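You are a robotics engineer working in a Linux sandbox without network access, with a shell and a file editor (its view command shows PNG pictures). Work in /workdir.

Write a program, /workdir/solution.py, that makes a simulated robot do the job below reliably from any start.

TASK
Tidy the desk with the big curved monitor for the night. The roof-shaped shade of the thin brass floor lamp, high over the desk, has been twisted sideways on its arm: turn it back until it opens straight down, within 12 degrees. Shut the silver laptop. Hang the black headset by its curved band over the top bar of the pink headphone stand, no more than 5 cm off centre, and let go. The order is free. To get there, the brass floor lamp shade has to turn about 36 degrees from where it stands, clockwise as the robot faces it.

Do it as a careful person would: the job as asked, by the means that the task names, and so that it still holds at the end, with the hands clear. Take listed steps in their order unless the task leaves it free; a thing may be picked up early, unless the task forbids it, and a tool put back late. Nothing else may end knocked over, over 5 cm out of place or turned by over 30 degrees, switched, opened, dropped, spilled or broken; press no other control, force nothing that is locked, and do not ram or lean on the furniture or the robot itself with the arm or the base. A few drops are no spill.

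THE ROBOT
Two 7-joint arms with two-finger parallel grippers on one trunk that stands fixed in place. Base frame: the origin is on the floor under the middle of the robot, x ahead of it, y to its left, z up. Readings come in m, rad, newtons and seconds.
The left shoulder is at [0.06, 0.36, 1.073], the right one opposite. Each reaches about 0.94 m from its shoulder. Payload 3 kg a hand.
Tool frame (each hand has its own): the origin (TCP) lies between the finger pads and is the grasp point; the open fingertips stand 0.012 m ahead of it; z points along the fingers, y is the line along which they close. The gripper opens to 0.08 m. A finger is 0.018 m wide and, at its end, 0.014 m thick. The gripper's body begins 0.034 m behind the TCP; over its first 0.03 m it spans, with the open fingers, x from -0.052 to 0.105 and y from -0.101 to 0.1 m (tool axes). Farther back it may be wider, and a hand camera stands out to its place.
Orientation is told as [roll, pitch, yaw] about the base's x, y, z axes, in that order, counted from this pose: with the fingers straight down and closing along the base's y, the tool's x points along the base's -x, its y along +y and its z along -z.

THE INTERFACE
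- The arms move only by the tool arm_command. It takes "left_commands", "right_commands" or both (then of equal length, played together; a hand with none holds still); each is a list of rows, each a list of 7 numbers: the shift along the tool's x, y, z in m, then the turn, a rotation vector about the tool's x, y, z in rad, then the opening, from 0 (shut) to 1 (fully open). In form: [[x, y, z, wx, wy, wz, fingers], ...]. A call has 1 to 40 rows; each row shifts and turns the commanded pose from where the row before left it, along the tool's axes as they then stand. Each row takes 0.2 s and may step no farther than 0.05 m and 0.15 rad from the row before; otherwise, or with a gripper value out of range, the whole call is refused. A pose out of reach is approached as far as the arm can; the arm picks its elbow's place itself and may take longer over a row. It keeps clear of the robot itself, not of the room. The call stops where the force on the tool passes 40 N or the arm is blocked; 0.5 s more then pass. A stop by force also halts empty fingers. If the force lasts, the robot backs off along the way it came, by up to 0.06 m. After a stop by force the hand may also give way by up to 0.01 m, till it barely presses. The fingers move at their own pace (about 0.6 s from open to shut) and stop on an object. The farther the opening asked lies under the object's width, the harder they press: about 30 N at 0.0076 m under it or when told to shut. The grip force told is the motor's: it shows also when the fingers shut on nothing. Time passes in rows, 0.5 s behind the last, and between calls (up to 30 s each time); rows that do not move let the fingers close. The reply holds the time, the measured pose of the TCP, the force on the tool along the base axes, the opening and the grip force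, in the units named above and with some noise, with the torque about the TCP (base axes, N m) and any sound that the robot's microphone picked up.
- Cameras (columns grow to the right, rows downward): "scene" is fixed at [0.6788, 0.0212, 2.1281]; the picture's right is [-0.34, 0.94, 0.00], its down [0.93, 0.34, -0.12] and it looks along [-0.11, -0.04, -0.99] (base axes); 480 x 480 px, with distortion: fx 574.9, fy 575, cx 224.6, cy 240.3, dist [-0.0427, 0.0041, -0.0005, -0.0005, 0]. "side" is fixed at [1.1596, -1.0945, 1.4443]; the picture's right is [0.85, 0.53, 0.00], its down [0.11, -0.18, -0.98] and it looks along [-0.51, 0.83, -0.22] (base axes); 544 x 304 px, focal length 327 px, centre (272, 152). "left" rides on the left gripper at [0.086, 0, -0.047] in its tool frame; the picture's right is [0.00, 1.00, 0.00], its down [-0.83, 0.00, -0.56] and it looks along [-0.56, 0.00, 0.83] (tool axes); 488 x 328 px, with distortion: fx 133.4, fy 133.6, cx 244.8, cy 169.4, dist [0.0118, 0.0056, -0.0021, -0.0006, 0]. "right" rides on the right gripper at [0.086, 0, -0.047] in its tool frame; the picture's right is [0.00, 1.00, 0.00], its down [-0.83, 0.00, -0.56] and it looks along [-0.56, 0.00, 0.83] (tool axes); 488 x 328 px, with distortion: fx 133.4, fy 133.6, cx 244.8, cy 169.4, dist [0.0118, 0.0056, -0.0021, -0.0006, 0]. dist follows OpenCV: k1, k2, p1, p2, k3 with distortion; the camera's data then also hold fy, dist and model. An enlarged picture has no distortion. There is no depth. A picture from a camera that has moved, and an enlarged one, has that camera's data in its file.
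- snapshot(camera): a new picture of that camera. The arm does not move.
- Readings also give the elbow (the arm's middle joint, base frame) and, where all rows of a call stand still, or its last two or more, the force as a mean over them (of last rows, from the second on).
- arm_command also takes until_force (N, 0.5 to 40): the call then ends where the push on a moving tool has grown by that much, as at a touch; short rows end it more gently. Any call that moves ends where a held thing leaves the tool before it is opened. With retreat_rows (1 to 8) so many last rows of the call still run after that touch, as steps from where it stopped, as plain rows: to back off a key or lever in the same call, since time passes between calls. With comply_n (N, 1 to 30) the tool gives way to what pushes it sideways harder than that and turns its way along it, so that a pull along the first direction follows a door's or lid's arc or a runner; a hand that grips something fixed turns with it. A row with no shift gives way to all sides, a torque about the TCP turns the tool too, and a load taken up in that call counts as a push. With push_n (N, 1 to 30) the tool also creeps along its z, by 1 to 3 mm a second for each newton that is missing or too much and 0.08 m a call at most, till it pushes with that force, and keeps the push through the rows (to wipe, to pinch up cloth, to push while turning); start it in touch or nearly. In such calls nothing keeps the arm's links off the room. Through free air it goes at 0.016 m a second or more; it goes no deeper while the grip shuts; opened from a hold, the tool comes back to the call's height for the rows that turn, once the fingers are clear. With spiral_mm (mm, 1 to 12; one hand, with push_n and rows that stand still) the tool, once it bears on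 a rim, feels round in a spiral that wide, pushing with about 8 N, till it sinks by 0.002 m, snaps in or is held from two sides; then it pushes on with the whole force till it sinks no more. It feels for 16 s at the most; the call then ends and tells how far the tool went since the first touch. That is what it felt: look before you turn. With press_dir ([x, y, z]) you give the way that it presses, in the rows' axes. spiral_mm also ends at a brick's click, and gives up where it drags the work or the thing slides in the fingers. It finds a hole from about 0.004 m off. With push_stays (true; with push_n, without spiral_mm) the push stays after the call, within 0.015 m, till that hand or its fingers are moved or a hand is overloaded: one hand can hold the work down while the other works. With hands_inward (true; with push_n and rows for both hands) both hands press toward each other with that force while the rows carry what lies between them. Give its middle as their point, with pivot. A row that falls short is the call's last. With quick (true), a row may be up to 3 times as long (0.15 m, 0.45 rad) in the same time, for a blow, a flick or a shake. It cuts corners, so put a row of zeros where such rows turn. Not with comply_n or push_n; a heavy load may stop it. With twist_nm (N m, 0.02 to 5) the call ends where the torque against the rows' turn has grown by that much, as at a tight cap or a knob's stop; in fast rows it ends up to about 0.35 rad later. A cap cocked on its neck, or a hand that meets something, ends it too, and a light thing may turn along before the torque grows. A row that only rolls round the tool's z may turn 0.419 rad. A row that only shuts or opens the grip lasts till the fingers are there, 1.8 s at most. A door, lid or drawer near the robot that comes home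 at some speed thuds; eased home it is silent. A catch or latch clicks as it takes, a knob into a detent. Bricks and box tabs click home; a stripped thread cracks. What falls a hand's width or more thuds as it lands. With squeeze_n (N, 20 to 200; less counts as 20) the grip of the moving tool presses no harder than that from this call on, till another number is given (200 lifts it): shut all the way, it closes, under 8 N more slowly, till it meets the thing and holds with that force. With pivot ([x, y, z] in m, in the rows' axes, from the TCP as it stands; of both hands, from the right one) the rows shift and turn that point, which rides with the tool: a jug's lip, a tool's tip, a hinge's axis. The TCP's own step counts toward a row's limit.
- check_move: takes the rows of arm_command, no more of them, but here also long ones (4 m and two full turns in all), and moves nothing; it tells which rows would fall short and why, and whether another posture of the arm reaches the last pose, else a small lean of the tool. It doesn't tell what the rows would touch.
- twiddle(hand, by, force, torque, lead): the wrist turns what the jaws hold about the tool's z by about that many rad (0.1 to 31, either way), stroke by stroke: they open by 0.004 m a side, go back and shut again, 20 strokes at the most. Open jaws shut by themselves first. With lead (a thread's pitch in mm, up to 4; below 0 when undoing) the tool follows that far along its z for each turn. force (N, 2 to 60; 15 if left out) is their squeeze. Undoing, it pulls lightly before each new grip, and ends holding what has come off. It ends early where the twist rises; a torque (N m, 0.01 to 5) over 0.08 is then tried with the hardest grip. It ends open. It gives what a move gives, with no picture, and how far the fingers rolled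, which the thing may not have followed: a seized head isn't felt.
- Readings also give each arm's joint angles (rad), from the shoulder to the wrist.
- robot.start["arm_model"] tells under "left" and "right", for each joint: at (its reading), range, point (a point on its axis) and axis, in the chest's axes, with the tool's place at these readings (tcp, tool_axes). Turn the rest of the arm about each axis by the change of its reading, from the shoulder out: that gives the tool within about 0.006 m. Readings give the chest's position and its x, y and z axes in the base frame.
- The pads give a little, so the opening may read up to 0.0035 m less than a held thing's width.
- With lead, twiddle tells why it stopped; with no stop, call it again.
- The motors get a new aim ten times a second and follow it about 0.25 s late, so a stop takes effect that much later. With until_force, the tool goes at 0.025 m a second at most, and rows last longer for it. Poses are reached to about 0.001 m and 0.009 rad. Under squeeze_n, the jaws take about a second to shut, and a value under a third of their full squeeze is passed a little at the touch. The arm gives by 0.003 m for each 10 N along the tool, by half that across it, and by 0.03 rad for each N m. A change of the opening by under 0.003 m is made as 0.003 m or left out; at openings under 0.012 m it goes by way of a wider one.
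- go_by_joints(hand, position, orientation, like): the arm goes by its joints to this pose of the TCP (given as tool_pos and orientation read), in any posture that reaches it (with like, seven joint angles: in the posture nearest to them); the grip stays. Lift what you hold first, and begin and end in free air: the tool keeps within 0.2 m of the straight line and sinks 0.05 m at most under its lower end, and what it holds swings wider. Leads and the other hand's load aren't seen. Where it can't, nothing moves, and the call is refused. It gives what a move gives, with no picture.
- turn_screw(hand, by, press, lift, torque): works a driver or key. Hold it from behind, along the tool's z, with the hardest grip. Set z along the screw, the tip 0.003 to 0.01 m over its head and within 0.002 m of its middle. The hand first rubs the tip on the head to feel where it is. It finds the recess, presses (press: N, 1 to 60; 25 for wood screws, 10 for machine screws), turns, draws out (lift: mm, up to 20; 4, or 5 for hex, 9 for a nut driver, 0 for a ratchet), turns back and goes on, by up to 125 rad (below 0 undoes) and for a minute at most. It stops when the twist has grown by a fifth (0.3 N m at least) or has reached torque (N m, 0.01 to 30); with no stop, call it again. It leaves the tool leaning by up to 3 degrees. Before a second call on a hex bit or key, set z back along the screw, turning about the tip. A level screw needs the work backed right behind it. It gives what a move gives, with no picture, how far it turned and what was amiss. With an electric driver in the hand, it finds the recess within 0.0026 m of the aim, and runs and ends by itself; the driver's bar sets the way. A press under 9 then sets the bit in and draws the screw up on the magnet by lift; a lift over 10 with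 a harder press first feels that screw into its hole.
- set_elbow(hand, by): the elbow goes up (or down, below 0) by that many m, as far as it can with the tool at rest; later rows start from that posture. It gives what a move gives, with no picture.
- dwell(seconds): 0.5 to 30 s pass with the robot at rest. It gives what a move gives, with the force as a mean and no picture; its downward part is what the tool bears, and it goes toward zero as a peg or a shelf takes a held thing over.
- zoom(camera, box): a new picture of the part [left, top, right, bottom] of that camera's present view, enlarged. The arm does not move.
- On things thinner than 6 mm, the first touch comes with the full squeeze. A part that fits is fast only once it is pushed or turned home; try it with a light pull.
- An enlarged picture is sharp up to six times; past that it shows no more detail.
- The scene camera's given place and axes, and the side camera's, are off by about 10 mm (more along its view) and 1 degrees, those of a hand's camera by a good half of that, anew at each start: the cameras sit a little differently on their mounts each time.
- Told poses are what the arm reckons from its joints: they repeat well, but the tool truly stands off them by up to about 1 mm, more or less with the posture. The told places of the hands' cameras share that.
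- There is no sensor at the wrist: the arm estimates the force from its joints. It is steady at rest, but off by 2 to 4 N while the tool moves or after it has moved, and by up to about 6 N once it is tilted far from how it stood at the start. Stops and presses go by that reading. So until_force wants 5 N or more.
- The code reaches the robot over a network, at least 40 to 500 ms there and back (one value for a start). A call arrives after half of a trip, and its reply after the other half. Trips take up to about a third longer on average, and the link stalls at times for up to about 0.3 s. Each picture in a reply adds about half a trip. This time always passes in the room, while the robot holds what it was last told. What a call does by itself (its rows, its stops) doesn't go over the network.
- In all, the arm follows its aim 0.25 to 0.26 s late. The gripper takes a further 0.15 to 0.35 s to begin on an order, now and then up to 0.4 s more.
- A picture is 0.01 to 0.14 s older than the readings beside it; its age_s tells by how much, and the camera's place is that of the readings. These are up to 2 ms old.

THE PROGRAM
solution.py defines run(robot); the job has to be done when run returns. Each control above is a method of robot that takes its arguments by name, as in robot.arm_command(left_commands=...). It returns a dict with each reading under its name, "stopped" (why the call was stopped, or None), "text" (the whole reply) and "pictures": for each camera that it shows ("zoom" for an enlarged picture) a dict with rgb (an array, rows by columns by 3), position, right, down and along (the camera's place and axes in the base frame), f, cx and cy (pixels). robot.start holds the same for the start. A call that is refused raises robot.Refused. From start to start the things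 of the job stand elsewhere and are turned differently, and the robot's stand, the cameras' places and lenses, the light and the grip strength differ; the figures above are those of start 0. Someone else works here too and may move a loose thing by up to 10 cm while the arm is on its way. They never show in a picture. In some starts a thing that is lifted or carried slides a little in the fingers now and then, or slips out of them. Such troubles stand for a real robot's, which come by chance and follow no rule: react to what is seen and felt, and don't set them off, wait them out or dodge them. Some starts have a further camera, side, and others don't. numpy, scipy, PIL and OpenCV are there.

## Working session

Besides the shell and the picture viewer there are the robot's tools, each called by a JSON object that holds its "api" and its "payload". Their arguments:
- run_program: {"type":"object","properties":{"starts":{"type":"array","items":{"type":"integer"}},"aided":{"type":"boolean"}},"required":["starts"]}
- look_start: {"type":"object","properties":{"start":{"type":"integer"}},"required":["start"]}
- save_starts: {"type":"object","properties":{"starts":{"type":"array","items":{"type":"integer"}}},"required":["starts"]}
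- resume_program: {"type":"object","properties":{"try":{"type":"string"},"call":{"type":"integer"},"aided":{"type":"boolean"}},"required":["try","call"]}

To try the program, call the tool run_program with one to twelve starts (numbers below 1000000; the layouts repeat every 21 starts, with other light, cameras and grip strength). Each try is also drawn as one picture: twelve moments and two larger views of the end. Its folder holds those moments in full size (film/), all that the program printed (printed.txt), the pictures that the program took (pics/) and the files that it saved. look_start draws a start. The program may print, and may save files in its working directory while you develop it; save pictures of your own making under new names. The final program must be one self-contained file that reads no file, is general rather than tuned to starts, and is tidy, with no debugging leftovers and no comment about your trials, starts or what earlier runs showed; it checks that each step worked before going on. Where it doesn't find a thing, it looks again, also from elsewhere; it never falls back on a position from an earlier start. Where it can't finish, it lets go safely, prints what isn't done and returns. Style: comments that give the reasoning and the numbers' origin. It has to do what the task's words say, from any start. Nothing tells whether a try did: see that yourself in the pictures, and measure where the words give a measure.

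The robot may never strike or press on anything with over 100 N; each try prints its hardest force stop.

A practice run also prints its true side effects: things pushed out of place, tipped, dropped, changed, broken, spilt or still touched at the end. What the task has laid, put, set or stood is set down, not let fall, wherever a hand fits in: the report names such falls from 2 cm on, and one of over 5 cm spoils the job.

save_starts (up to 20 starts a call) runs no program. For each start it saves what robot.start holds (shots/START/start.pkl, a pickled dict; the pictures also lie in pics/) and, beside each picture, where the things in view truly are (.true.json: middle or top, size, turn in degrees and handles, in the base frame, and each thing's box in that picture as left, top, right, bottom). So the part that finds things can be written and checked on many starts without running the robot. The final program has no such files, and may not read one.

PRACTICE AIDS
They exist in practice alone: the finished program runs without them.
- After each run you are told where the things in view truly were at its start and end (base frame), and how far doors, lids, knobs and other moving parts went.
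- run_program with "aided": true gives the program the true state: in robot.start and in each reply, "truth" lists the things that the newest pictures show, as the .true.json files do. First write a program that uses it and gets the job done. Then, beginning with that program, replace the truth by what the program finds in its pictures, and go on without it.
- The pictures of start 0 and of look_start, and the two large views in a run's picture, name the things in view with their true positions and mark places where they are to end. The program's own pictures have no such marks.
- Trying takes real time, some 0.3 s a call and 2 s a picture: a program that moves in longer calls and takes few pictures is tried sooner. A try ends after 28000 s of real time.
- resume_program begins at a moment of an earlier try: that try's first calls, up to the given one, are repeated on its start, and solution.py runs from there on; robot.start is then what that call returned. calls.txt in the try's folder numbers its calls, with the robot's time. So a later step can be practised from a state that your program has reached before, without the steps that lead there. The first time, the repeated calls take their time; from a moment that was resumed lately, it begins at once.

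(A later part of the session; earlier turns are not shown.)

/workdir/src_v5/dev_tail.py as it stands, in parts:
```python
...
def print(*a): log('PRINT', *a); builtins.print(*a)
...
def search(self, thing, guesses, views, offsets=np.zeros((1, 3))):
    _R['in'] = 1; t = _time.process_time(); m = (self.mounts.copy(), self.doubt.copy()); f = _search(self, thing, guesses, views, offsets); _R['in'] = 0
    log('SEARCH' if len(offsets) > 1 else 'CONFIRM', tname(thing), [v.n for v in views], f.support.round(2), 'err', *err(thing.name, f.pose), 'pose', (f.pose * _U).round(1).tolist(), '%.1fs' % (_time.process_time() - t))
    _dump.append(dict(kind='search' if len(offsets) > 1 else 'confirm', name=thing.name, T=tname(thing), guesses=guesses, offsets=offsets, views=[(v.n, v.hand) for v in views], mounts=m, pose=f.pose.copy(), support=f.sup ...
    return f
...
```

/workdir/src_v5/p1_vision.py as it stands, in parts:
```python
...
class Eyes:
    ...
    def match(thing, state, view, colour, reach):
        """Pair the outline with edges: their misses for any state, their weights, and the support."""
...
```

```bash
cd /workdir && python3 - <<'E'
import glob,re,numpy as np,collections
sup=collections.defaultdict(list); xs=collections.defaultdict(list)
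for f in sorted(glob.glob('runs/02[2-9]*/log.txt')+glob.glob('runs/03*/log.txt')):
    if '028_start63' in f or '025_start53' in f or '024_' in f: continue
    L=open(f).read().split('\n'); last=None; front=None; pos={}
    for l in L:
        m=re.match(r'  #(\d+) [LR] .*? t [\d.]+ \[([^\]]*)\]',l)
        if m: pos[int(m.group(1))]=[float(x) for x in re.split(r'[ ,]+',m.group(2).strip())]
        m=re.match(r'(SEARCH|FIT) (\w+) \[([^\]]*)\] \[([^\]]*)\]',l)
        if not m: continue
        s=np.mean([float(x) for x in m.group(4).split()])
        if m.group(1)=='SEARCH':
            if m.group(2)=='SHADE' and front is None: front=float(re.search(r'pose \[([-\d.]+)',l).group(1))/1000
            last=(m.group(2),max(s,last[1]) if last and last[0][-7:]==m.group(2)[-7:] else s)
        else:
            if last: sup[last[0]].append(last[1]); last=None
            if front:
                for n in m.group(3).split(','):
                    if int(n)-1 in pos: xs[m.group(2)].append(pos[int(n)-1][0]-front)
for k,v in sup.items(): print('rough',k,len(v),np.percentile(v,[0,2,10,50]).round(2))
for k,v in xs.items(): print('tool x - lamp front',k,len(v),np.percentile(v,[50,95,100]).round(3))
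E
cat runs/033_start1015/calls.txt | sed -n 75,100p | cut -c1-100 | tr '\n' ';'; grep -h "18} t" runs/0{28,30,32}*/log.txt | sed -E 's/ q \[[^]]*\] E \[[^]]*\]//' | cut -c1-200 | head -30
```

```text
rough STAND 181 [0.46 0.54 0.64 0.73]
rough HEADSET 75 [0.76 0.77 0.82 0.9 ]
rough LOOSE_HEADSET 103 [0.6  0.75 0.82 0.9 ]
rough LAPTOP 25 [0.86 0.86 0.88 0.92]
rough SHADE 30 [0.52 0.53 0.56 0.63]
tool x - lamp front STAND 659 [-0.145 -0.111 -0.077]
tool x - lamp front HEADSET 150 [-0.197 -0.139 -0.102]
tool x - lamp front LOOSE_HEADSET 448 [-0.118 -0.087 -0.062]
tool x - lamp front LAPTOP 75 [-0.074 -0.01  -0.005]
tool x - lamp front COVER 42 [-0.067 -0.04  -0.034]
tool x - lamp front SHADE 165 [-0.112 -0.068 -0.058]
75 117.7 s arm_command;76 118.9 s arm_command;77 121.0 s arm_command;78 125.0 s arm_command;79 129.0 s arm_command;80 130.1 s arm_command;81 131.9 s arm_command;82 131.9 s zoom;83 134.1 s arm_command;84 134.2 s zoom;85 136.7 s arm_command;86 138.6 s go_by_joints;87 140.4 s arm_command;88 142.1 s arm_command;89 142.2 s zoom;90 142.3 s zoom;91 144.1 s arm_command;92 146.0 s arm_command;93 150.1 s arm_command;94 150.2 s zoom;95 152.2 s arm_command;96 152.3 s zoom;97 154.1 s arm_command;98 154.2 s zoom;99 155.5 s arm_command;100 155.6 s zoom;  #147 R 28 {'until_force': 18} t 336.9 [0.5405, -0.1868, 0.7539] [-0.0, 0.0, 62.0] F [-3.0, -0.6, 4.1] gap 0.0 stopped in row 23 (right hand): the force on the tool changed by as much as was asked; t
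  #81 R 27 {'until_force': 18} t 150.7 [0.5387, -0.1879, 0.7536] [0.0, 0.0, 62.0] F [0.0, 0.0, 1.2] gap 0.0 stopped in row 22 (right hand): the force on the tool changed by as much as was asked; the 
  #80 R 30 {'until_force': 18} t 149.2 [0.5399, -0.1883, 0.7541] [-0.0, 0.0, 62.0] F [1.0, 1.9, 3.6] gap 0.0 stopped in row 25 (right hand): the force on the tool changed by as much as was asked; the 
  #653 R 29 {'until_force': 18} t 1730.2 [0.5915, -0.1426, 0.7537] [0.0, 0.0, 63.0] F [0.4, -2.0, 4.9] gap 0.0 stopped in row 26 (right hand): the force on the tool changed by as much as was asked; th
  #78 R 27 {'until_force': 18} t 136.9 [0.5426, -0.1893, 0.7542] [-0.0, 0.0, 62.0] F [-3.4, 0.8, 6.5] gap 0.0 stopped in row 21 (right hand): the force on the tool changed by as much as was asked; the
  #80 R 29 {'until_force': 18} t 148.7 [0.5387, -0.1867, 0.7538] [0.0, 0.0, 62.0] F [1.0, 0.0, -0.5] gap 0.0 stopped in row 24 (right hand): the force on the tool changed by as much as was asked; the 
  #99 R 28 {'until_force': 18} t 213.5 [0.5896, -0.1372, 0.754] [-0.0, 0.0, 62.0] F [-2.0, 1.0, 2.2] gap 0.0 stopped in row 24 (right hand): the force on the tool changed by as much as was asked; the 
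  #89 R 28 {'until_force': 18} t 135.0 [0.5426, -0.1883, 0.7537] [0.0, 0.0, 62.0] F [-0.1, -0.2, 2.9] gap 0.0 stopped in row 22 (right hand): the force on the tool changed by as much as was asked; the
  #121 R 28 {'until_force': 18} t 212.8 [0.54, -0.1883, 0.7539] [-0.0, 0.0, 62.0] F [-1.3, 0.5, -0.4] gap 0.0 stopped in row 22 (right hand): the force on the tool changed by as much as was asked; the
  #113 R 28 {'until_force': 18} t 209.4 [0.49, -0.2357, 0.7538] [0.0, -0.0, 61.0] F [-0.2, 1.6, -1.8] gap 0.0 stopped in row 24 (right hand): the force on the tool changed by as much as was asked; the
  #92 R 30 {'until_force': 18} t 166.2 [0.5426, -0.2907, 0.7541] [0.0, 0.0, 62.0] F [-3.3, -1.8, 3.5] gap 0.0 stopped in row 24 (right hand): the force on the tool changed by as much as was asked; the
  #114 R 30 {'until_force': 18} t 210.1 [0.5956, -0.1895, 0.7545] [-0.0, 0.0, 62.0] F [0.5, 1.3, 3.2] gap 0.0 stopped in row 26 (right hand): the force on the tool changed by as much as was asked; the
  #121 R 29 {'until_force': 18} t 235.4 [0.5897, -0.1385, 0.754] [0.0, -0.0, 62.0] F [-0.5, -1.0, 2.1] gap 0.0 stopped in row 24 (right hand): the force on the tool changed by as much as was asked; th
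  #122 R 27 {'until_force': 18} t 244.6 [0.4903, -0.2357, 0.7537] [0.0, 0.0, 62.0] F [0.5, 2.1, 0.6] gap 0.0 stopped in row 21 (right hand): the force on the tool changed by as much as was asked; the 
  #172 R 29 {'until_force': 18} t 411.7 [0.4938, -0.2405, 0.7542] [0.0, 0.0, 62.0] F [-1.1, 0.8, 3.2] gap 0.0 stopped in row 22 (right hand): the force on the tool changed by as much as was asked; the
  #122 R 29 {'until_force': 18} t 223.2 [0.5931, -0.1377, 0.7541] [0.0, 0.0, 62.0] F [1.1, -1.4, -0.4] gap 0.0 stopped in row 25 (right hand): the force on the tool changed by as much as was asked; th
  #122 R 30 {'until_force': 18} t 235.0 [0.5929, -0.189, 0.7533] [-0.0, 0.0, 62.0] F [-1.1, -0.4, 2.2] gap 0.0 stopped in row 25 (right hand): the force on the tool changed by as much as was asked; th
  #148 R 27 {'until_force': 18} t 334.1 [0.5386, -0.1865, 0.7535] [-0.0, 0.0, 62.0] F [-3.1, -3.5, 4.9] gap 0.0 stopped in row 21 (right hand): the force on the tool changed by as much as was asked; t
  #123 R 28 {'until_force': 18} t 202.1 [0.591, -0.1843, 0.7541] [-0.0, -0.0, 61.0] F [-2.0, 1.8, -0.3] gap 0.0 stopped in row 23 (right hand): the force on the tool changed by as much as was asked; t
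  #123 R 27 {'until_force': 18} t 264.8 [0.5397, -0.1866, 0.7541] [0.0, 0.0, 62.0] F [1.0, -0.4, 1.7] gap 0.0 stopped in row 24 (right hand): the force on the tool changed by as much as was asked; the
  #123 R 29 {'until_force': 18} t 260.8 [0.5412, -0.1875, 0.7535] [0.0, 0.0, 62.0] F [-0.2, -0.6, 2.3] gap 0.0 stopped in row 24 (right hand): the force on the tool changed by as much as was asked; th
  #181 R 30 {'until_force': 18} t 380.1 [0.5399, -0.191, 0.7535] [0.0, 0.0, 62.0] F [0.3, -1.4, 3.4] gap 0.0 stopped in row 24 (right hand): the force on the tool changed by as much as was asked; the 
```

```bash
cd /workdir && sed -i "s/^VAR=.*/VAR={'c.12':mk(-0.15)._replace(contrast=.12),'c.16':mk(-0.15)._replace(contrast=.16),'c.2':mk(-0.15)._replace(contrast=.2)}/" t11.py && timeout 570 python3 t11.py
```

```text
(78, 3, 3)
c.12 found 77 true [0.44 0.62 0.72] false [0.27 0.36 0.37] margin [0.13 0.32 0.45]
c.16 found 78 true [0.35 0.5  0.61] false [0.22 0.28 0.31] margin [0.12 0.26 0.39]
c.2 found 78 true [0.3  0.39 0.49] false [0.18 0.25 0.27] margin [0.13 0.18 0.31]
runs/033_start1013 11 [[0.0, 0.39, 0.31], [1.0, 0.35, 0.23], [1.0, 0.3, 0.16]]
c.12 near false [0.15 0.12]
c.16 near false [0.11 0.09]
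c.2 near false [0.09 0.07]
```

```bash
cd /workdir && grep -l "passed its limit" runs/*/log.txt | tr '\n' ' '; for f in $(grep -l " R .*passed its limit" runs/0{1[0-9],2,3}*/log.txt); do echo $f; grep -B3 -A1 " R .*passed its limit" $f | sed -E 's/ E \[[^]]*\]//' | cut -c1-260; done | tail -32; sed -n 62,84p runs/033_start1015/calls.txt | tr '\n' ';'; echo; sed -n 92,112p runs/033_start1018/calls.txt | tr '\n' ';'
```

```text
runs/009_start21/log.txt runs/009_start22/log.txt runs/009_start27/log.txt runs/015_start39/log.txt runs/015_start43/log.txt runs/026_start44/log.txt runs/015_start39/log.txt
  #81 R 7 {} t 113.1 [0.62, -0.23, 0.9199] [0.0, 0.0, 62.0] F [0.5, 1.1, -1.7] gap 0.0 q [1.1, 0.4, -0.9, 2.1, 0.4, 0.8, -1.2]  
  #82 R 17 {} t 117.0 [0.5412, -0.1864, 0.7701] [0.0, -0.0, 62.0] F [-5.4, 2.3, 8.2] gap 0.0 q [1.0, 0.6, -0.6, 2.3, 0.8, 0.5, -1.3]  
    SHORT 0.0042 0.006
  #83 R 29 {'until_force': 18} t 121.2 [0.5423, -0.1866, 0.7549] [0.0, -0.0, 62.0] F [-0.5, 0.3, -0.5] gap 0.0101 q [1.0, 0.6, -0.5, 2.3, 0.8, 0.4, -1.3] stopped in row 18 (right hand): the force on the tool passed its limit at 40 N (the readin 
  #84 R 3 {} t 122.6 [0.5426, -0.1875, 0.8745] [0.0, -0.0, 62.0] F [0.1, 1.8, -2.8] gap 0.0 q [1.2, 0.3, -0.8, 2.3, 0.5, 0.6, -1.1]  
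runs/015_start43/log.txt
  #80 R 3 {} t 123.2 [0.5666, -0.2, 0.9318] [-38.0, 0.0, 62.0] F [0.1, 1.7, 0.0] gap 0.021 q [1.8, 0.6, -1.4, 2.5, -0.1, 0.1, -0.4]  
  #81 R 7 {} t 125.3 [0.6164, -0.2298, 0.9208] [0.0, -0.0, 62.0] F [-0.1, -0.3, -0.1] gap 0.0 q [1.0, 0.4, -0.8, 2.1, 0.4, 0.8, -1.1]  
  #82 R 17 {} t 129.4 [0.5389, -0.1866, 0.7683] [0.0, 0.0, 62.0] F [-2.0, 1.3, 4.4] gap 0.0 q [0.9, 0.6, -0.5, 2.3, 0.7, 0.4, -1.2]  
  #83 R 27 {'until_force': 18} t 133.5 [0.5385, -0.1867, 0.7537] [-0.0, 0.0, 62.0] F [-0.8, 0.3, -0.5] gap 0.01 q [0.9, 0.6, -0.5, 2.3, 0.7, 0.4, -1.3] stopped in row 17 (right hand): the force on the tool passed its limit at 40 N (the readin 
  #84 R 3 {} t 134.8 [0.5388, -0.187, 0.8733] [-0.0, -0.0, 62.0] F [-0.6, 0.3, -0.6] gap 0.0 q [1.2, 0.3, -0.8, 2.4, 0.4, 0.6, -1.0]  
62 93.5 s arm_command;63 93.5 s zoom;64 94.9 s arm_command;65 95.0 s zoom;66 96.6 s arm_command;67 96.7 s zoom;68 99.2 s arm_command;69 99.3 s zoom;70 101.9 s arm_command;71 103.0 s arm_command;72 104.2 s arm_command;73 112.8 s arm_command;74 115.7 s arm_command;75 117.7 s arm_command;76 118.9 s arm_command;77 121.0 s arm_command;78 125.0 s arm_command;79 129.0 s arm_command;80 130.1 s arm_command;81 131.9 s arm_command;82 131.9 s zoom;83 134.1 s arm_command;84 134.2 s zoom;
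92 184.7 s arm_command;93 186.7 s arm_command;94 190.9 s arm_command;95 191.2 s zoom;96 193.4 s arm_command;97 193.7 s zoom;98 196.2 s arm_command;99 196.4 s zoom;100 198.9 s arm_command;101 199.1 s zoom;102 204.2 s arm_command;103 205.8 s arm_command;104 208.9 s arm_command;105 210.3 s arm_command;106 212.3 s arm_command;107 214.4 s arm_command;108 214.7 s zoom;109 216.8 s arm_command;110 217.0 s zoom;111 219.4 s arm_command;112 219.7 s zoom;
```

```bash
cd /workdir && ls && wc -l src/*.py && cat mk.sh && md5sum solution.py && cat src/p1_vision.py
```

```text
__pycache__
e1.py
e2.py
e3.py
e4.py
e5.py
e6.py
e7.py
e8.py
e9.tpl
evid.py
ex.sh
ex_tmp.py
fitdev.py
lg.sh
lib_dev.py
m1.pkl
m1.py
m2.py
m3.pkl
m3.py
mk.sh
off.py
pics
r1.py
rep.py
runs
shots
solution.py
src
src_v1
src_v2
src_v3
src_v4
src_v5
start0
t1.py
t10.py
t11.pkl
t11.py
t2.py
t3.py
t4.py
t5.py
t6.py
t7.py
t8.py
t9.py
tile.py
v1.py
v2.py
v3.py
view
x_drop.py
x_lamp.py
x_move.py
   70 src/dev_tail.py
  404 src/p1_vision.py
  233 src/p2_arm.py
  554 src/p3_job.py
 1261 total
#!/bin/bash
# mk.sh [final | extra.py]
cd /workdir
if [ "$1" = final ]; then cat src/p1_vision.py src/p2_arm.py src/p3_job.py > solution.py
else cat src/p1_vision.py src/p2_arm.py src/p3_job.py $1 src/dev_tail.py > solution.py; fi
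python3 -m py_compile solution.py && echo built
846f29b80f4990f7924b91cb6bc6b5a8  solution.py
"""Tidy the desk: level the lamp's shade, hang the headset, shut the laptop.

Things are found by matching the outline of a simple model to the pictures of
the two hand cameras. The same fits also measure how each camera really sits on
its mount, which brings the told error of about 6 mm down to about 1 mm.

Lengths are in metres, angles in radians unless a name or comment says degrees.
The models' dimensions were measured on the things themselves.
"""
import itertools
from collections import namedtuple

import cv2
import numpy as np
from scipy.ndimage import map_coordinates
from scipy.spatial.transform import Rotation

rad = np.radians
UP = np.array([0.0, 0.0, 1.0])
DESK = 0.72     # height of the desk's top; a first guess that the fits refine


class Trouble(Exception):
    """A step went wrong; the text says how."""


class NotSeen(Trouble):
    """The pictures don't show a thing where it was expected."""


# ------------------------------------------------------------------ geometry

# A pose is an array of these seven numbers; LID only counts for the laptop.
X, Y, Z, ROLL, PITCH, YAW, LID = range(7)


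def pose_of(x=0.0, y=0.0, z=0.0, roll=0.0, pitch=0.0, yaw=0.0, lid=0.0):
    return np.array([x, y, z, roll, pitch, yaw, lid], float)


def turn(roll=0.0, pitch=0.0, yaw=0.0):
    return Rotation.from_euler('xyz', [roll, pitch, yaw]).as_matrix()


def frame(place, axes):
    """The 4 x 4 matrix of a frame with that origin and those axes (columns)."""
    matrix = np.eye(4)
    matrix[:3, :3], matrix[:3, 3] = axes, place
    return matrix


def shift(x=0.0, y=0.0, z=0.0):
    return frame([x, y, z], np.eye(3))


def spin(roll=0.0, pitch=0.0, yaw=0.0):
    return frame([0, 0, 0], turn(roll, pitch, yaw))


def frame_of(pose):
    return frame(pose[:3], turn(*pose[ROLL:LID]))


def pose_from(matrix):
    angles = Rotation.from_matrix(matrix[:3, :3]).as_euler('xyz')
    return pose_of(*matrix[:3, 3], *angles)


def at_height(matrix, z):
    return shift(z=z - matrix[Z, 3]) @ matrix


def seen_from(first, second):
    """The second frame in the first frame's own coordinates."""
    return np.linalg.inv(first) @ second


def apart(first, second):
    """Distance and angle between two frames."""
    step = seen_from(first, second)
    return np.linalg.norm(step[:3, 3]), Rotation.from_matrix(step[:3, :3]).magnitude()


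def wrap(angle, low, period=2 * np.pi):
    return (angle - low) % period + low


FINGERS_DOWN = spin(pitch=np.pi)    # the tool's axes at orientation [0, 0, 0]


# -------------------------------------------------------------------- models
# A model is a list of convex parts, each given by its corner points.

def box(xs, ys, zs):
    return np.array(list(itertools.product(xs, ys, zs)), float)


def lathe(profile, sides=24):
    """A body of revolution about z from its (radius, z) pairs."""
    angles = np.arange(sides) * 2 * np.pi / sides
    return np.array([[r * np.cos(a), r * np.sin(a), z] for r, z in profile for a in angles])


def rounded_box(half, radius):
    ways = np.array([w for w in itertools.product((0, 1), repeat=3) if any(w)], float)
    ways /= np.linalg.norm(ways, axis=1, keepdims=True)
    corner = np.array(half) - radius + radius * ways
    return np.vstack([sign * corner for sign in box(*[(-1, 1)] * 3)])


RIDGE = np.array([0.0034, 0.0358])      # (y, z) of the upper edge of the shade's left plate
EAVES = np.array([0.0541, -0.0101])     # and of its lower edge


def shade_parts():
    """Origin: the turning axis at the open front end; x runs to the lamp's arm."""
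    length, socket_radius, socket_length = 0.191, 0.0228, 0.0745
    plates = [np.array([[x, side * (y + out), z + out]
                        for x in (0, length) for y, z in (RIDGE, EAVES) for out in (-0.0007, 0.0007)])
              for side in (-1, 1)]
    gable = np.array([[length, side * y, z] for y, z in (RIDGE, EAVES) for side in (-1, 1)])
    socket = lathe([(socket_radius, length), (socket_radius, length + socket_length)])[:, [2, 0, 1]]
    return plates + [gable, socket]


def stand_parts():
    """Origin: under the middle of the foot; the top bar rises along x by 28 degrees."""
    foot = lathe([(0.0507, 0), (0.0527, 0.002), (0.0527, 0.008), (0.0507, 0.010)])
    post = lathe([(0.0054, 0.010), (0.0054, 0.168)], 12) + [0.011, 0, 0]
    bar = rounded_box([0.0377, 0.0144, 0.0035], 0.002) @ turn(pitch=rad(-28)).T + [-0.0131, 0, 0.1614]
    return [part @ turn(pitch=rad(-1.4)).T for part in (foot, post, bar)]   # it leans a little


CUP_RADIUS = 0.042
BAND_RADIUS = 0.0077                    # the band is a round tube
BAND_CENTRE, BAND_WIDE, BAND_HIGH = 0.0535, 0.077, 0.0813   # its middle line is half an ellipse


def band_point(x):
    """The point of the band's middle line that lies x beside its top."""
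    return np.array([x, 0, BAND_CENTRE + BAND_HIGH * np.sqrt(1 - (x / BAND_WIDE) ** 2)])


def headset_parts():
    """Origin: midway between the cups; x runs through both, z to the top of the band."""
    half_thick, edge = 0.017, 0.010
    profile = [(CUP_RADIUS - edge + edge * np.cos(a), side * (half_thick - edge + edge * np.sin(a)))
               for side in (-1, 1) for a in np.linspace(0, np.pi / 2, 4)]
    cups = [lathe(profile)[:, [2, 0, 1]] + [side * 0.065, 0, 0] for side in (-1, 1)]
    circle = lathe([(BAND_RADIUS, 0)], 12)
    rings = []
    for a in np.linspace(0, np.pi, 13):
        middle = np.array([BAND_WIDE * np.cos(a), 0, BAND_CENTRE + BAND_HIGH * np.sin(a)])
        outward = np.array([BAND_HIGH * np.cos(a), 0, BAND_WIDE * np.sin(a)])
        rings.append(middle + circle[:, :1] * [0, 1, 0] + circle[:, 1:2] * outward / np.linalg.norm(outward))
    rings = [rings[0] - 0.017 * UP] + rings + [rings[-1] - 0.017 * UP]   # the ends enter the cups
    return cups + [np.vstack(pair) for pair in zip(rings, rings[1:])]


def open_laptop_parts(lid):
    """Origin: the middle of the hinge; x points to the rear. The screen and the field of keys."""
    screen = box((-0.213, -0.014), (-0.1546, 0.1546), (0.0007,)) @ turn(pitch=lid).T
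    keys = box((-0.141, -0.0344), (-0.1405, 0.1405), (-0.0028,))
    return [screen, keys]


COVER_HEIGHT = 0.006    # the lid's outside lies that far from the hinge's axis


def cover_parts(lid):
    """The same laptop once its screen is hidden: the outside of its lid."""
    return [box((-0.2225, -0.001), (-0.1613, 0.1613), (COVER_HEIGHT,)) @ turn(pitch=lid).T]


# The colour tests work on the logarithms of red, green and blue, so that the
# strength of the light drops out of their differences.

def pinkness(r, g, b):
    return 3 * (r - g - 0.8 * np.abs(g - b))    # wood is reddish too, but lacks blue


def brassiness(r, g, b):
    return np.clip(np.minimum(g - b, 3 * (r - g) + 0.2), 0, 0.7)    # yellow, but not leaf green


def darkness(r, g, b):
    return -np.clip((r + g + b) / 3, 3.2, 5.2)  # all below level 25 is black, above 180 light


def silveriness(r, g, b):
    return b - r + 0.5 * g  # bluer and lighter than the wood


def rigid(parts):
    return lambda lid: parts


# parts(lid) gives the model. An edge counts where colour() drops by contrast.
# grain is the step of the search grid. spread is the prior doubt about each
# number of the pose: small for what the desk fixes, such as the height.
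Thing = namedtuple('Thing', 'name parts colour contrast grain spread')

SHADE = Thing('lamp shade', rigid(shade_parts()), brassiness, 0.12, 0.016,
              pose_of(0.03, 0.03, 0.03, 0.5, 0.003, 0.1))
STAND = Thing('headphone stand', rigid(stand_parts()), pinkness, 0.08, 0.008,
              pose_of(0.03, 0.03, 0.001, 0.005, 0.005, 0.3))
HEADSET = Thing('headset', rigid(headset_parts()), darkness, 0.15, 0.008,
                pose_of(0.03, 0.03, 0.001, 0.1, 0.005, 0.3))
LOOSE_HEADSET = HEADSET._replace(spread=pose_of(0.02, 0.02, 0.01, 0.2, 0.1, 0.2))   # held, hung or fallen
LAPTOP = Thing('laptop', open_laptop_parts, darkness, 0.15, 0.016,
               pose_of(0.03, 0.03, 0.001, 0, 0, 0.2, 0.3))
COVER = LAPTOP._replace(parts=cover_parts, colour=silveriness, contrast=0.1)


def corners(thing, pose):
    """All corner points of the model at that pose, in the base frame."""
    return np.vstack(thing.parts(pose[LID])) @ turn(*pose[ROLL:LID]).T + pose[:3]


def middle_of(thing, pose):
    points = corners(thing, pose)
    return (points.min(0) + points.max(0)) / 2


# -------------------------------------------------------------------- vision

HANDS = ('left', 'right')
# support is the share of the outline that was found, per view; mounts and doubt are as in Eyes.
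Fit = namedtuple('Fit', 'thing pose support mounts doubt')


def camera_frame(picture):
    """The told frame of a camera: x to the right, y down, z along its view."""
    axes = np.array([picture['right'], picture['down'], picture['along']], float).T
    return frame(picture['position'], Rotation.from_matrix(axes).as_matrix())


class View:
    """An enlarged, and thus undistorted, picture from one hand's camera."""

    def __init__(self, picture, hand):
        self.camera = camera_frame(picture)
        self.focal = picture['f']
        # The told centre counts from the picture's corner, arrays from the first pixel's middle.
        self.centre = np.array([picture['cx'], picture['cy']]) - 0.5
        self.size = np.array(picture['rgb'].shape[1::-1])
        self.slot = slice(6 * HANDS.index(hand), 6 * HANDS.index(hand) + 6)
        self.rgb = cv2.GaussianBlur(picture['rgb'].astype(np.float32), (0, 0), 0.7)

    def colour(self, thing):
        return thing.colour(*np.log(self.rgb + 8).transpose(2, 0, 1))   # the 8 tames grain in the dark

    def project(self, points, mounts):
        """Pixels of points, allowing for the camera's shift and turn on its mount."""
        error = mounts[self.slot]
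        local = (points - self.camera[:3, 3]) @ self.camera[:3, :3] - error[:3]
        local = local @ cv2.Rodrigues(error[3:])[0]
        return self.focal * local[..., :2] / np.maximum(local[..., 2:], 0.01) + self.centre

    def pixels_per_metre(self, point):
        return self.focal / max((point - self.camera[:3, 3]) @ self.camera[:3, 2], 0.05)

    def holds(self, pixels):
        return ((pixels > 2) & (pixels < self.size - 3)).all(-1)


class Outline:
    """Samples along a model's silhouette in one view, each tied to an edge of the model."""

    def __init__(self, thing, pose, view, mounts, spacing=4.0):
        pixels = view.project(corners(thing, pose), mounts)
        bounds = np.cumsum([0] + [len(part) for part in thing.parts(pose[LID])])
        covered = np.zeros(view.size[::-1], np.uint8)
        samples = []
        for low, high in zip(bounds, bounds[1:]):
            hull = low + cv2.convexHull(pixels[low:high].astype(np.float32), returnPoints=False).ravel()
            cv2.fillConvexPoly(covered, np.round(8 * pixels[hull]).astype(np.int32), 1, shift=3)
            following = np.roll(hull, -1)
            sides = pixels[following] - pixels[hull]
            lengths = np.linalg.norm(sides, axis=1) + 1e-9
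            run = np.r_[0, np.cumsum(lengths)]
            along = np.arange(spacing / 2, min(run[-1], 5000), spacing)
            side = np.searchsorted(run, along) - 1
            samples.append((hull[side], following[side], ((along - run[side]) / lengths[side])[:, None],
                            sides[side][:, ::-1] * [1, -1] / lengths[side, None]))
        self.first, self.second, self.share, self.normals = map(np.concatenate, zip(*samples))
        # Samples that lie on another part are not on the silhouette.
        spots = self.between(pixels)
        outside = np.round(spots + 2.5 * self.normals).astype(int).clip(0, view.size - 1)
        self.keep(view.holds(spots) & (covered[outside[:, 1], outside[:, 0]] == 0))
        self.pixels = self.between(pixels)

    def between(self, values):
        return values[self.first] * (1 - self.share) + values[self.second] * self.share

    def keep(self, chosen):
        self.first, self.second = self.first[chosen], self.second[chosen]
        self.share, self.normals = self.share[chosen], self.normals[chosen]


def nearest_edges(colour, outline, reach):
    """Offset (pixels, outward) and strength of the best drop of colour across each sample."""
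    # Wide windows at long reach overlook thin lines, such as those between the keys.
    window = int(max(3, reach * 0.8))
    count = int(2 * reach) + 1
    offsets = np.arange(-count - window, count + window + 1) / 2
    spots = outline.pixels[:, None] + offsets[:, None] * outline.normals[:, None]
    values = map_coordinates(colour, [spots[..., 1], spots[..., 0]], order=1, mode='nearest')
    sums = np.c_[np.zeros(len(values)), np.cumsum(values, 1)]
    at = np.arange(window, len(offsets) - window)
    drop = (sums[:, at] - sums[:, at - window] - sums[:, at + window + 1] + sums[:, at + 1]) / window
    offsets = offsets[at]
    best = 1 + (drop * (1 - 0.4 * (offsets / reach) ** 2))[:, 1:-1].argmax(1)   # near edges first
    before, peak, after = (drop[np.arange(len(best)), best + k] for k in (-1, 0, 1))
    fraction = np.clip((after - before) / np.maximum(4 * peak - 2 * before - 2 * after, 1e-6), -1, 1)
    return offsets[best] + fraction / 2, peak


class Eyes:
    """Finds and measures things in views, and learns the cameras' mounts on the way."""

    def __init__(self):
        self.mounts = np.zeros(12)      # per hand: shift and turn of the camera, in its own axes
        self.doubt = np.diag(([0.005, 0.005, 0.01] + [0.008] * 3) * 2) ** 2   # their told size

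    def fit(self, thing, guess, views, reach):
        """Pull the model from the guess onto the edges that lie within reach of its outline."""
        colours = [view.colour(thing) for view in views]
        prior = np.r_[guess, self.mounts]
        stiffness = np.zeros((19, 19))
        stiffness[:7, :7] = np.diag(1 / np.maximum(thing.spread, 1e-6) ** 2)
        stiffness[7:, 7:] = np.linalg.inv(self.doubt)
        state = prior.copy()
        reaches = [reach * 0.7 ** k for k in range(12) if reach * 0.7 ** k > 0.002] + [0.002] * 2
        for reach in reaches:
            matches = [self.match(thing, state, view, colour, reach) for view, colour in zip(views, colours)]
            for _ in range(2):
                normal, pull = stiffness.copy(), stiffness @ (prior - state)
                for misses, weigh, _ in matches:
                    miss = misses(state)
                    slopes = np.array([(misses(state + 1e-5 * axis) - miss) / 1e-5 for axis in np.eye(19)])
                    normal += slopes * weigh(miss) @ slopes.T
                    pull -= slopes * weigh(miss) @ miss
                state += np.linalg.solve(normal, pull)
        support = np.array([self.match(thing, state, view, colour, 0.004)[2]
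                            for view, colour in zip(views, colours)])
        return Fit(thing, state[:7], support, state[7:], np.linalg.inv(normal)[7:, 7:])

    def best_fit(self, thing, guesses, views):
        """A long reach pulls in from afar but may end on a shadow, so each guess also gets a short one."""
        fits = [self.fit(thing, guess, views, grains * thing.grain)
                for guess in guesses for grains in (2, 0.7)]
        return max(fits, key=lambda fit: fit.support.mean())

    def learn(self, fit):
        """Keep what a fit says of the mounts. Models' errors don't average out, so some doubt stays."""
        self.mounts = fit.mounts
        self.doubt = fit.doubt + np.diag(([0.0004] * 3 + [0.001] * 3) * 2) ** 2

    @staticmethod
    def match(thing, state, view, colour, reach):
        """Pair the outline with edges: their misses for any state, their weights, and the support."""
        scale = view.pixels_per_metre(middle_of(thing, state[:7]))
        reach = max(2.0, reach * scale)
        outline = Outline(thing, state[:7], view, state[7:])
        offsets, strengths = nearest_edges(colour, outline, reach)
        found = strengths > thing.contrast
        support = np.sum(found & (np.abs(offsets) < max(1.2, 0.0018 * scale))) / max(len(found), 30)
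        edges = (outline.pixels + offsets[:, None] * outline.normals)[found]
        outline.keep(found)

        def misses(state):
            pixels = outline.between(view.project(corners(thing, state[:7]), state[7:]))
            return ((pixels - edges) * outline.normals).sum(1)

        def weigh(miss):
            # Cauchy weights ignore stray edges. Neighbours err alike, so that a
            # whole view counts as no more than 40 independent samples.
            noise = max(0.7, reach / 4)
            return min(1, 40 / max(len(miss), 1)) / (noise ** 2 + miss ** 2)

        return misses, weigh, support

    def search(self, thing, guesses, views, offsets=np.zeros((1, 3))):
        """Try each guess at each offset, and fit those whose outlines follow the colour best."""
        slopes = []
        for view in views:
            # So blurred, an edge is still felt from the nearest node of the grid.
            blur = max(1.0, 0.6 * thing.grain * view.pixels_per_metre(np.mean(guesses, 0)[:3]))
            smooth = cv2.GaussianBlur(view.colour(thing), (0, 0), blur)
            slopes.append(np.dstack(np.gradient(smooth)[::-1]) * blur / thing.contrast)
        ranked = []
        for guess in guesses:
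            points, scores = corners(thing, guess), np.zeros(len(offsets))
            for view, slope in zip(views, slopes):
                outline = Outline(thing, guess, view, self.mounts)
                outline.keep(slice(None, None, 1 + len(outline.share) // 60))
                pixels = view.project(outline.between(points) + offsets[:, None], self.mounts)
                cells = np.round(pixels).astype(int).clip(0, view.size - 1)
                drops = -(slope[cells[..., 1], cells[..., 0]] * outline.normals).sum(-1)
                scores += (np.tanh(drops) * view.holds(pixels)).sum(1) / max(len(outline.share), 30)
            ranked.append((scores.max(), guess + pose_of(*offsets[scores.argmax()])))
        ranked.sort(key=lambda entry: -entry[0])
        return self.best_fit(thing, [pose for _, pose in ranked[:4]], views)
```

```bash
cd /workdir && cat src/p2_arm.py
```

```text
# ---------------------------------------------------------------------- arms

FULL_GAP = 0.08


def tool_frame(x, y, z, pitch=0.0, yaw=0.0):
    """A tool pose, its angles counted from fingers straight down."""
    return shift(x, y, z) @ spin(pitch=pitch, yaw=yaw) @ FINGERS_DOWN


class Arm:
    """One arm with its gripper and camera, moved by frames of the tool."""

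    def __init__(self, robot, hand):
        self.robot, self.hand = robot, hand
        self.reply = robot.start
        self.opening = min(FULL_GAP, self.gap)  # the gap that the following rows ask for
        self.lens = robot.start['pictures'][hand]
        self.camera = seen_from(self.tool, camera_frame(self.lens))
        self.posture = None     # the joint angles with which it first came to rest

    @property
    def tool(self):
        return (frame(self.reply[self.hand + '_tool_pos'], turn(*self.reply[self.hand + '_orientation']))
                @ FINGERS_DOWN)

    @property
    def gap(self):
        return self.reply[self.hand + '_finger_gap']

    def play(self, rows, **options):
        """Play rows, 40 a call; tells why they were stopped, if they were."""
        rows = [[*map(float, row), float(self.opening / FULL_GAP)] for row in rows]
        for first in range(0, len(rows), 40):
            try:
                self.reply = self.robot.arm_command(**{self.hand + '_commands': rows[first:first + 40]},
                                                    **options)
            except self.robot.Refused as refusal:
                raise Trouble(f'a move was refused: {refusal}') from refusal
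            if self.reply['stopped']:
                return self.reply['stopped']
        return None

    def move(self, *goals, step=0.04, **options):
        """Head straight from goal to goal, by one step a row; tells why it was stopped, if it was."""
        rows, here = [], self.tool
        for goal in goals:
            way = seen_from(here, goal)
            rotation = Rotation.from_matrix(way[:3, :3]).as_rotvec()
            length, angle = apart(here, goal)
            # A row may turn 0.15 rad; slow moves turn slowly too.
            count = int(np.ceil(max(length / step, angle / min(0.14, 4 * step), 1)))
            rows += [[*Rotation.from_rotvec(-k * rotation / count).apply(way[:3, 3] / count),
                      *rotation / count] for k in range(count)]
            here = goal
        return self.play(rows, **options)

    def go(self, *goals, exact=True, **options):
        """Move through the goals. A stop is trouble; if exact, so is an end out of reach."""
        stopped = self.move(*goals, **options)
        if exact and not stopped and apart(self.tool, goals[-1])[0] > 0.003:
            # Rows count from the commanded pose, which a push leaves ahead of the real one.
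            stopped = self.move(goals[-1], **options)
        if stopped:
            raise Trouble(f'the {self.hand} hand was stopped: {stopped}')
        distance, angle = apart(self.tool, goals[-1])
        if exact and (distance > 0.008 or angle > 0.06):
            raise Trouble(f'the {self.hand} hand fell {distance:.3f} m and {angle:.2f} rad short')

    def unwind(self, place):
        """Straight moves wind the joints up, even to their ends: take the first posture at rest again."""
        joints = list(self.reply[self.hand + '_joint angles'])
        self.posture = self.posture or joints
        if np.abs(np.subtract(joints, self.posture)).max() > 0.6:
            try:
                self.reply = self.robot.go_by_joints(hand=self.hand, position=list(place),
                                                     orientation=[0, 0, 0], like=self.posture)
            except self.robot.Refused as refusal:
                print(f'The {self.hand} arm keeps its posture: {refusal}')

    def grip(self, opening, **options):
        self.opening = opening
        self.play([[0] * 6], **options)

    def let_go(self, back=0.11):
        """Open by 8 mm a side and draw back along the fingers, which frees them from any hold."""
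        self.grip(min(FULL_GAP, self.gap + 0.016))
        self.move(self.tool @ shift(z=-back), step=0.02)

    def viewpoint(self, target, yaw, tilt, distance):
        """The tool pose whose camera sees target from that distance, heading and tilt off vertical."""
        # The camera looks 34 degrees past the fingers. Aimed 10 degrees beyond
        # the target, it keeps the target clear of the fingers in the picture.
        axes = tool_frame(0, 0, 0, rad(24) - tilt, yaw)[:3, :3]
        sight = turn(pitch=-tilt, yaw=yaw) @ -UP
        return frame(target - distance * sight - axes @ self.camera[:3, 3], axes)

    def look(self, points, margin=0.0):
        """A view of the points, with a margin round them, from where the hand is."""
        points = (points[:, None] + margin * np.vstack([np.eye(3), -np.eye(3)])).reshape(-1, 3)
        camera = self.tool @ self.camera
        local = (points - camera[:3, 3]) @ camera[:3, :3]
        pixels = self.lens['f'] * local[:, :2] / np.maximum(local[:, 2:], 0.01)
        pixels = (pixels + [self.lens['cx'], self.lens['cy']]).clip(0, self.lens['rgb'].shape[1::-1])
        if np.ptp(pixels, axis=0).min() < 8:
            raise Trouble(f'the {self.hand} camera has no view of the place')
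        part = [int(edge) for edge in (*pixels.min(0), *pixels.max(0))]
        try:
            return View(self.robot.zoom(camera=self.hand, box=part)['pictures']['zoom'], self.hand)
        except self.robot.Refused as refusal:
            raise Trouble(f'a picture was refused: {refusal}') from refusal


# ------------------------------------------------------------ finding things

def grid(*axes):
    return np.array(list(itertools.product(*axes)), float)


def steps(low, high, step):
    return np.arange(low, high + step / 2, step)


# Places of the left and the right hand from which to look for things: at the desk's
# front edge, above all that stands on it and short of the lamp. They rest at the first.
LOOKOUTS = [((0.30, 0.22, 1.35), (0.30, -0.42, 1.35)),
            ((0.30, 0.02, 1.20), (0.32, -0.32, 1.20)),
            ((0.32, 0.42, 1.20), (0.28, -0.10, 1.30))]
# What the arms can reach on and over the desk.
DESK_SPACE = box((0.20, 0.95), (-0.55, 0.55), (DESK, DESK + 0.2))
LAMP_SPACE = box((0.45, 0.95), (-0.35, 0.35), (1.15, 1.45))
# Support from which a fit is worth a closer look, counts as the thing, and ends a search.
LIKELY, FOUND, CERTAIN = 0.3, 0.5, 0.75


class Rig:
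    """Both arms with their cameras: finds things and measures them."""

    def __init__(self, robot):
        self.left, self.right = Arm(robot, 'left'), Arm(robot, 'right')
        self.eyes = Eyes()
        self.overhead = LAMP_SPACE  # the box that the wrists keep out of: the shade's, once seen

    def near_lamp(self, tool):
        """Hand and wrist reach 0.28 m behind the TCP and 0.11 m round that line."""
        spine = tool[:3, 3] - np.outer(steps(0.04, 0.24, 0.05), tool[:3, 2])
        gaps = spine - spine.clip(self.overhead.min(0), self.overhead.max(0))
        return np.linalg.norm(gaps / [0.14, 0.14, 0.06], axis=1).min() < 1

    def travel(self, arm, goal, **options):
        """Go through free air. If the lamp is in the way, height is only changed in front of it."""
        way = [goal]
        if any(map(self.near_lamp, np.linspace(arm.tool, goal, 15))):
            front = self.overhead[:, X].min() - 0.15
            way = [shift(x=min(0.0, front - end[X, 3])) @ end for end in (arm.tool, goal)] + way
        arm.go(*way, **options)

    def look_out(self, places, pitch=0.0):
        for arm, place in zip((self.left, self.right), places):
            arm.opening = FULL_GAP
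            if np.max(apart(arm.tool, tool_frame(*place, pitch))) > 0.02:
                self.travel(arm, tool_frame(*place, pitch), exact=False)

    def rest(self):
        self.look_out(LOOKOUTS[0])
        for arm, place in zip((self.left, self.right), LOOKOUTS[0]):
            arm.unwind(place)

    def sightings(self, kinds, space):
        """Rough fits from one pair of lookouts after another; kinds are (thing, attitudes) to try."""
        aloft = space is LAMP_SPACE
        axes = 3 if aloft else 2
        # Tiles of 0.2 m are small enough for one outline to serve all over them.
        tiles = grid(*[steps(low + 0.08, high, 0.2) for low, high in zip(space.min(0), space.max(0))][:axes])
        for lookouts in LOOKOUTS:
            self.rest()
            self.look_out(lookouts, rad(-45 if aloft else 0))
            views = [arm.look(space) for arm in (self.left, self.right)]
            self.rest()
            fits = []
            for thing, attitudes in kinds:
                span = steps(-0.1, 0.1, thing.grain)
                guesses = [attitude + pose_of(*tile) for attitude in attitudes for tile in tiles]
                fits.append(self.eyes.search(thing, guesses, views, grid(span, span, span if aloft else [0])))
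                if fits[-1].support.mean() > CERTAIN:
                    break
            best = max(fits, key=lambda fit: fit.support.mean())
            if best.support.mean() > LIKELY:
                yield best

    def locate(self, kinds, space, arm, sights, **options):
        """Search for a thing with both cameras, then measure it from close by with one."""
        for rough in self.sightings(kinds, space):
            try:
                return self.measure(rough.thing, rough.pose, arm, sights, **options)
            except NotSeen:
                continue
        raise NotSeen(f'the {kinds[0][0].name} was not found')

    def face(self, arm, target, heading, tilt, distance):
        """Go to a viewpoint (degrees), leaning back as far as it takes to clear the lamp."""
        for lean in range(tilt, tilt + 41, 4):
            tool = arm.viewpoint(target, rad(heading), rad(lean), distance)
            if not self.near_lamp(tool):
                return self.travel(arm, tool, exact=False)
        raise NotSeen('the lamp is in the way of a closer look')

    def measure(self, thing, pose, arm, sights, turns=(0,)):
        """The pose of a thing from views on several sides; sights are (heading, tilt, distance).

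        Where the heading is in doubt, turns lists by how many degrees it may be off.
        """
        views = []
        for sight in sights:
            self.face(arm, middle_of(thing, pose), *sight)
            views.append(arm.look(corners(thing, pose), margin=0.025))
        fit = self.eyes.best_fit(thing, [pose + pose_of(yaw=rad(yaw)) for yaw in turns], views)
        if fit.support.mean() < FOUND:
            raise NotSeen(f'the {thing.name} is not where it was taken to be')
        if fit.support.min() > FOUND:
            self.eyes.learn(fit)
        return fit.pose

    def confirm(self, thing, guesses, arms):
        """Look again from where the hands are, since things get moved, or slide in the fingers."""
        views = [arm.look(np.vstack([corners(thing, guess) for guess in guesses]), margin=0.02)
                 for arm in arms]
        fit = self.eyes.search(thing, guesses, views)
        if fit.support.mean() < FOUND:
            raise NotSeen(f'the {thing.name} is no longer where it was')
        return fit.pose
```

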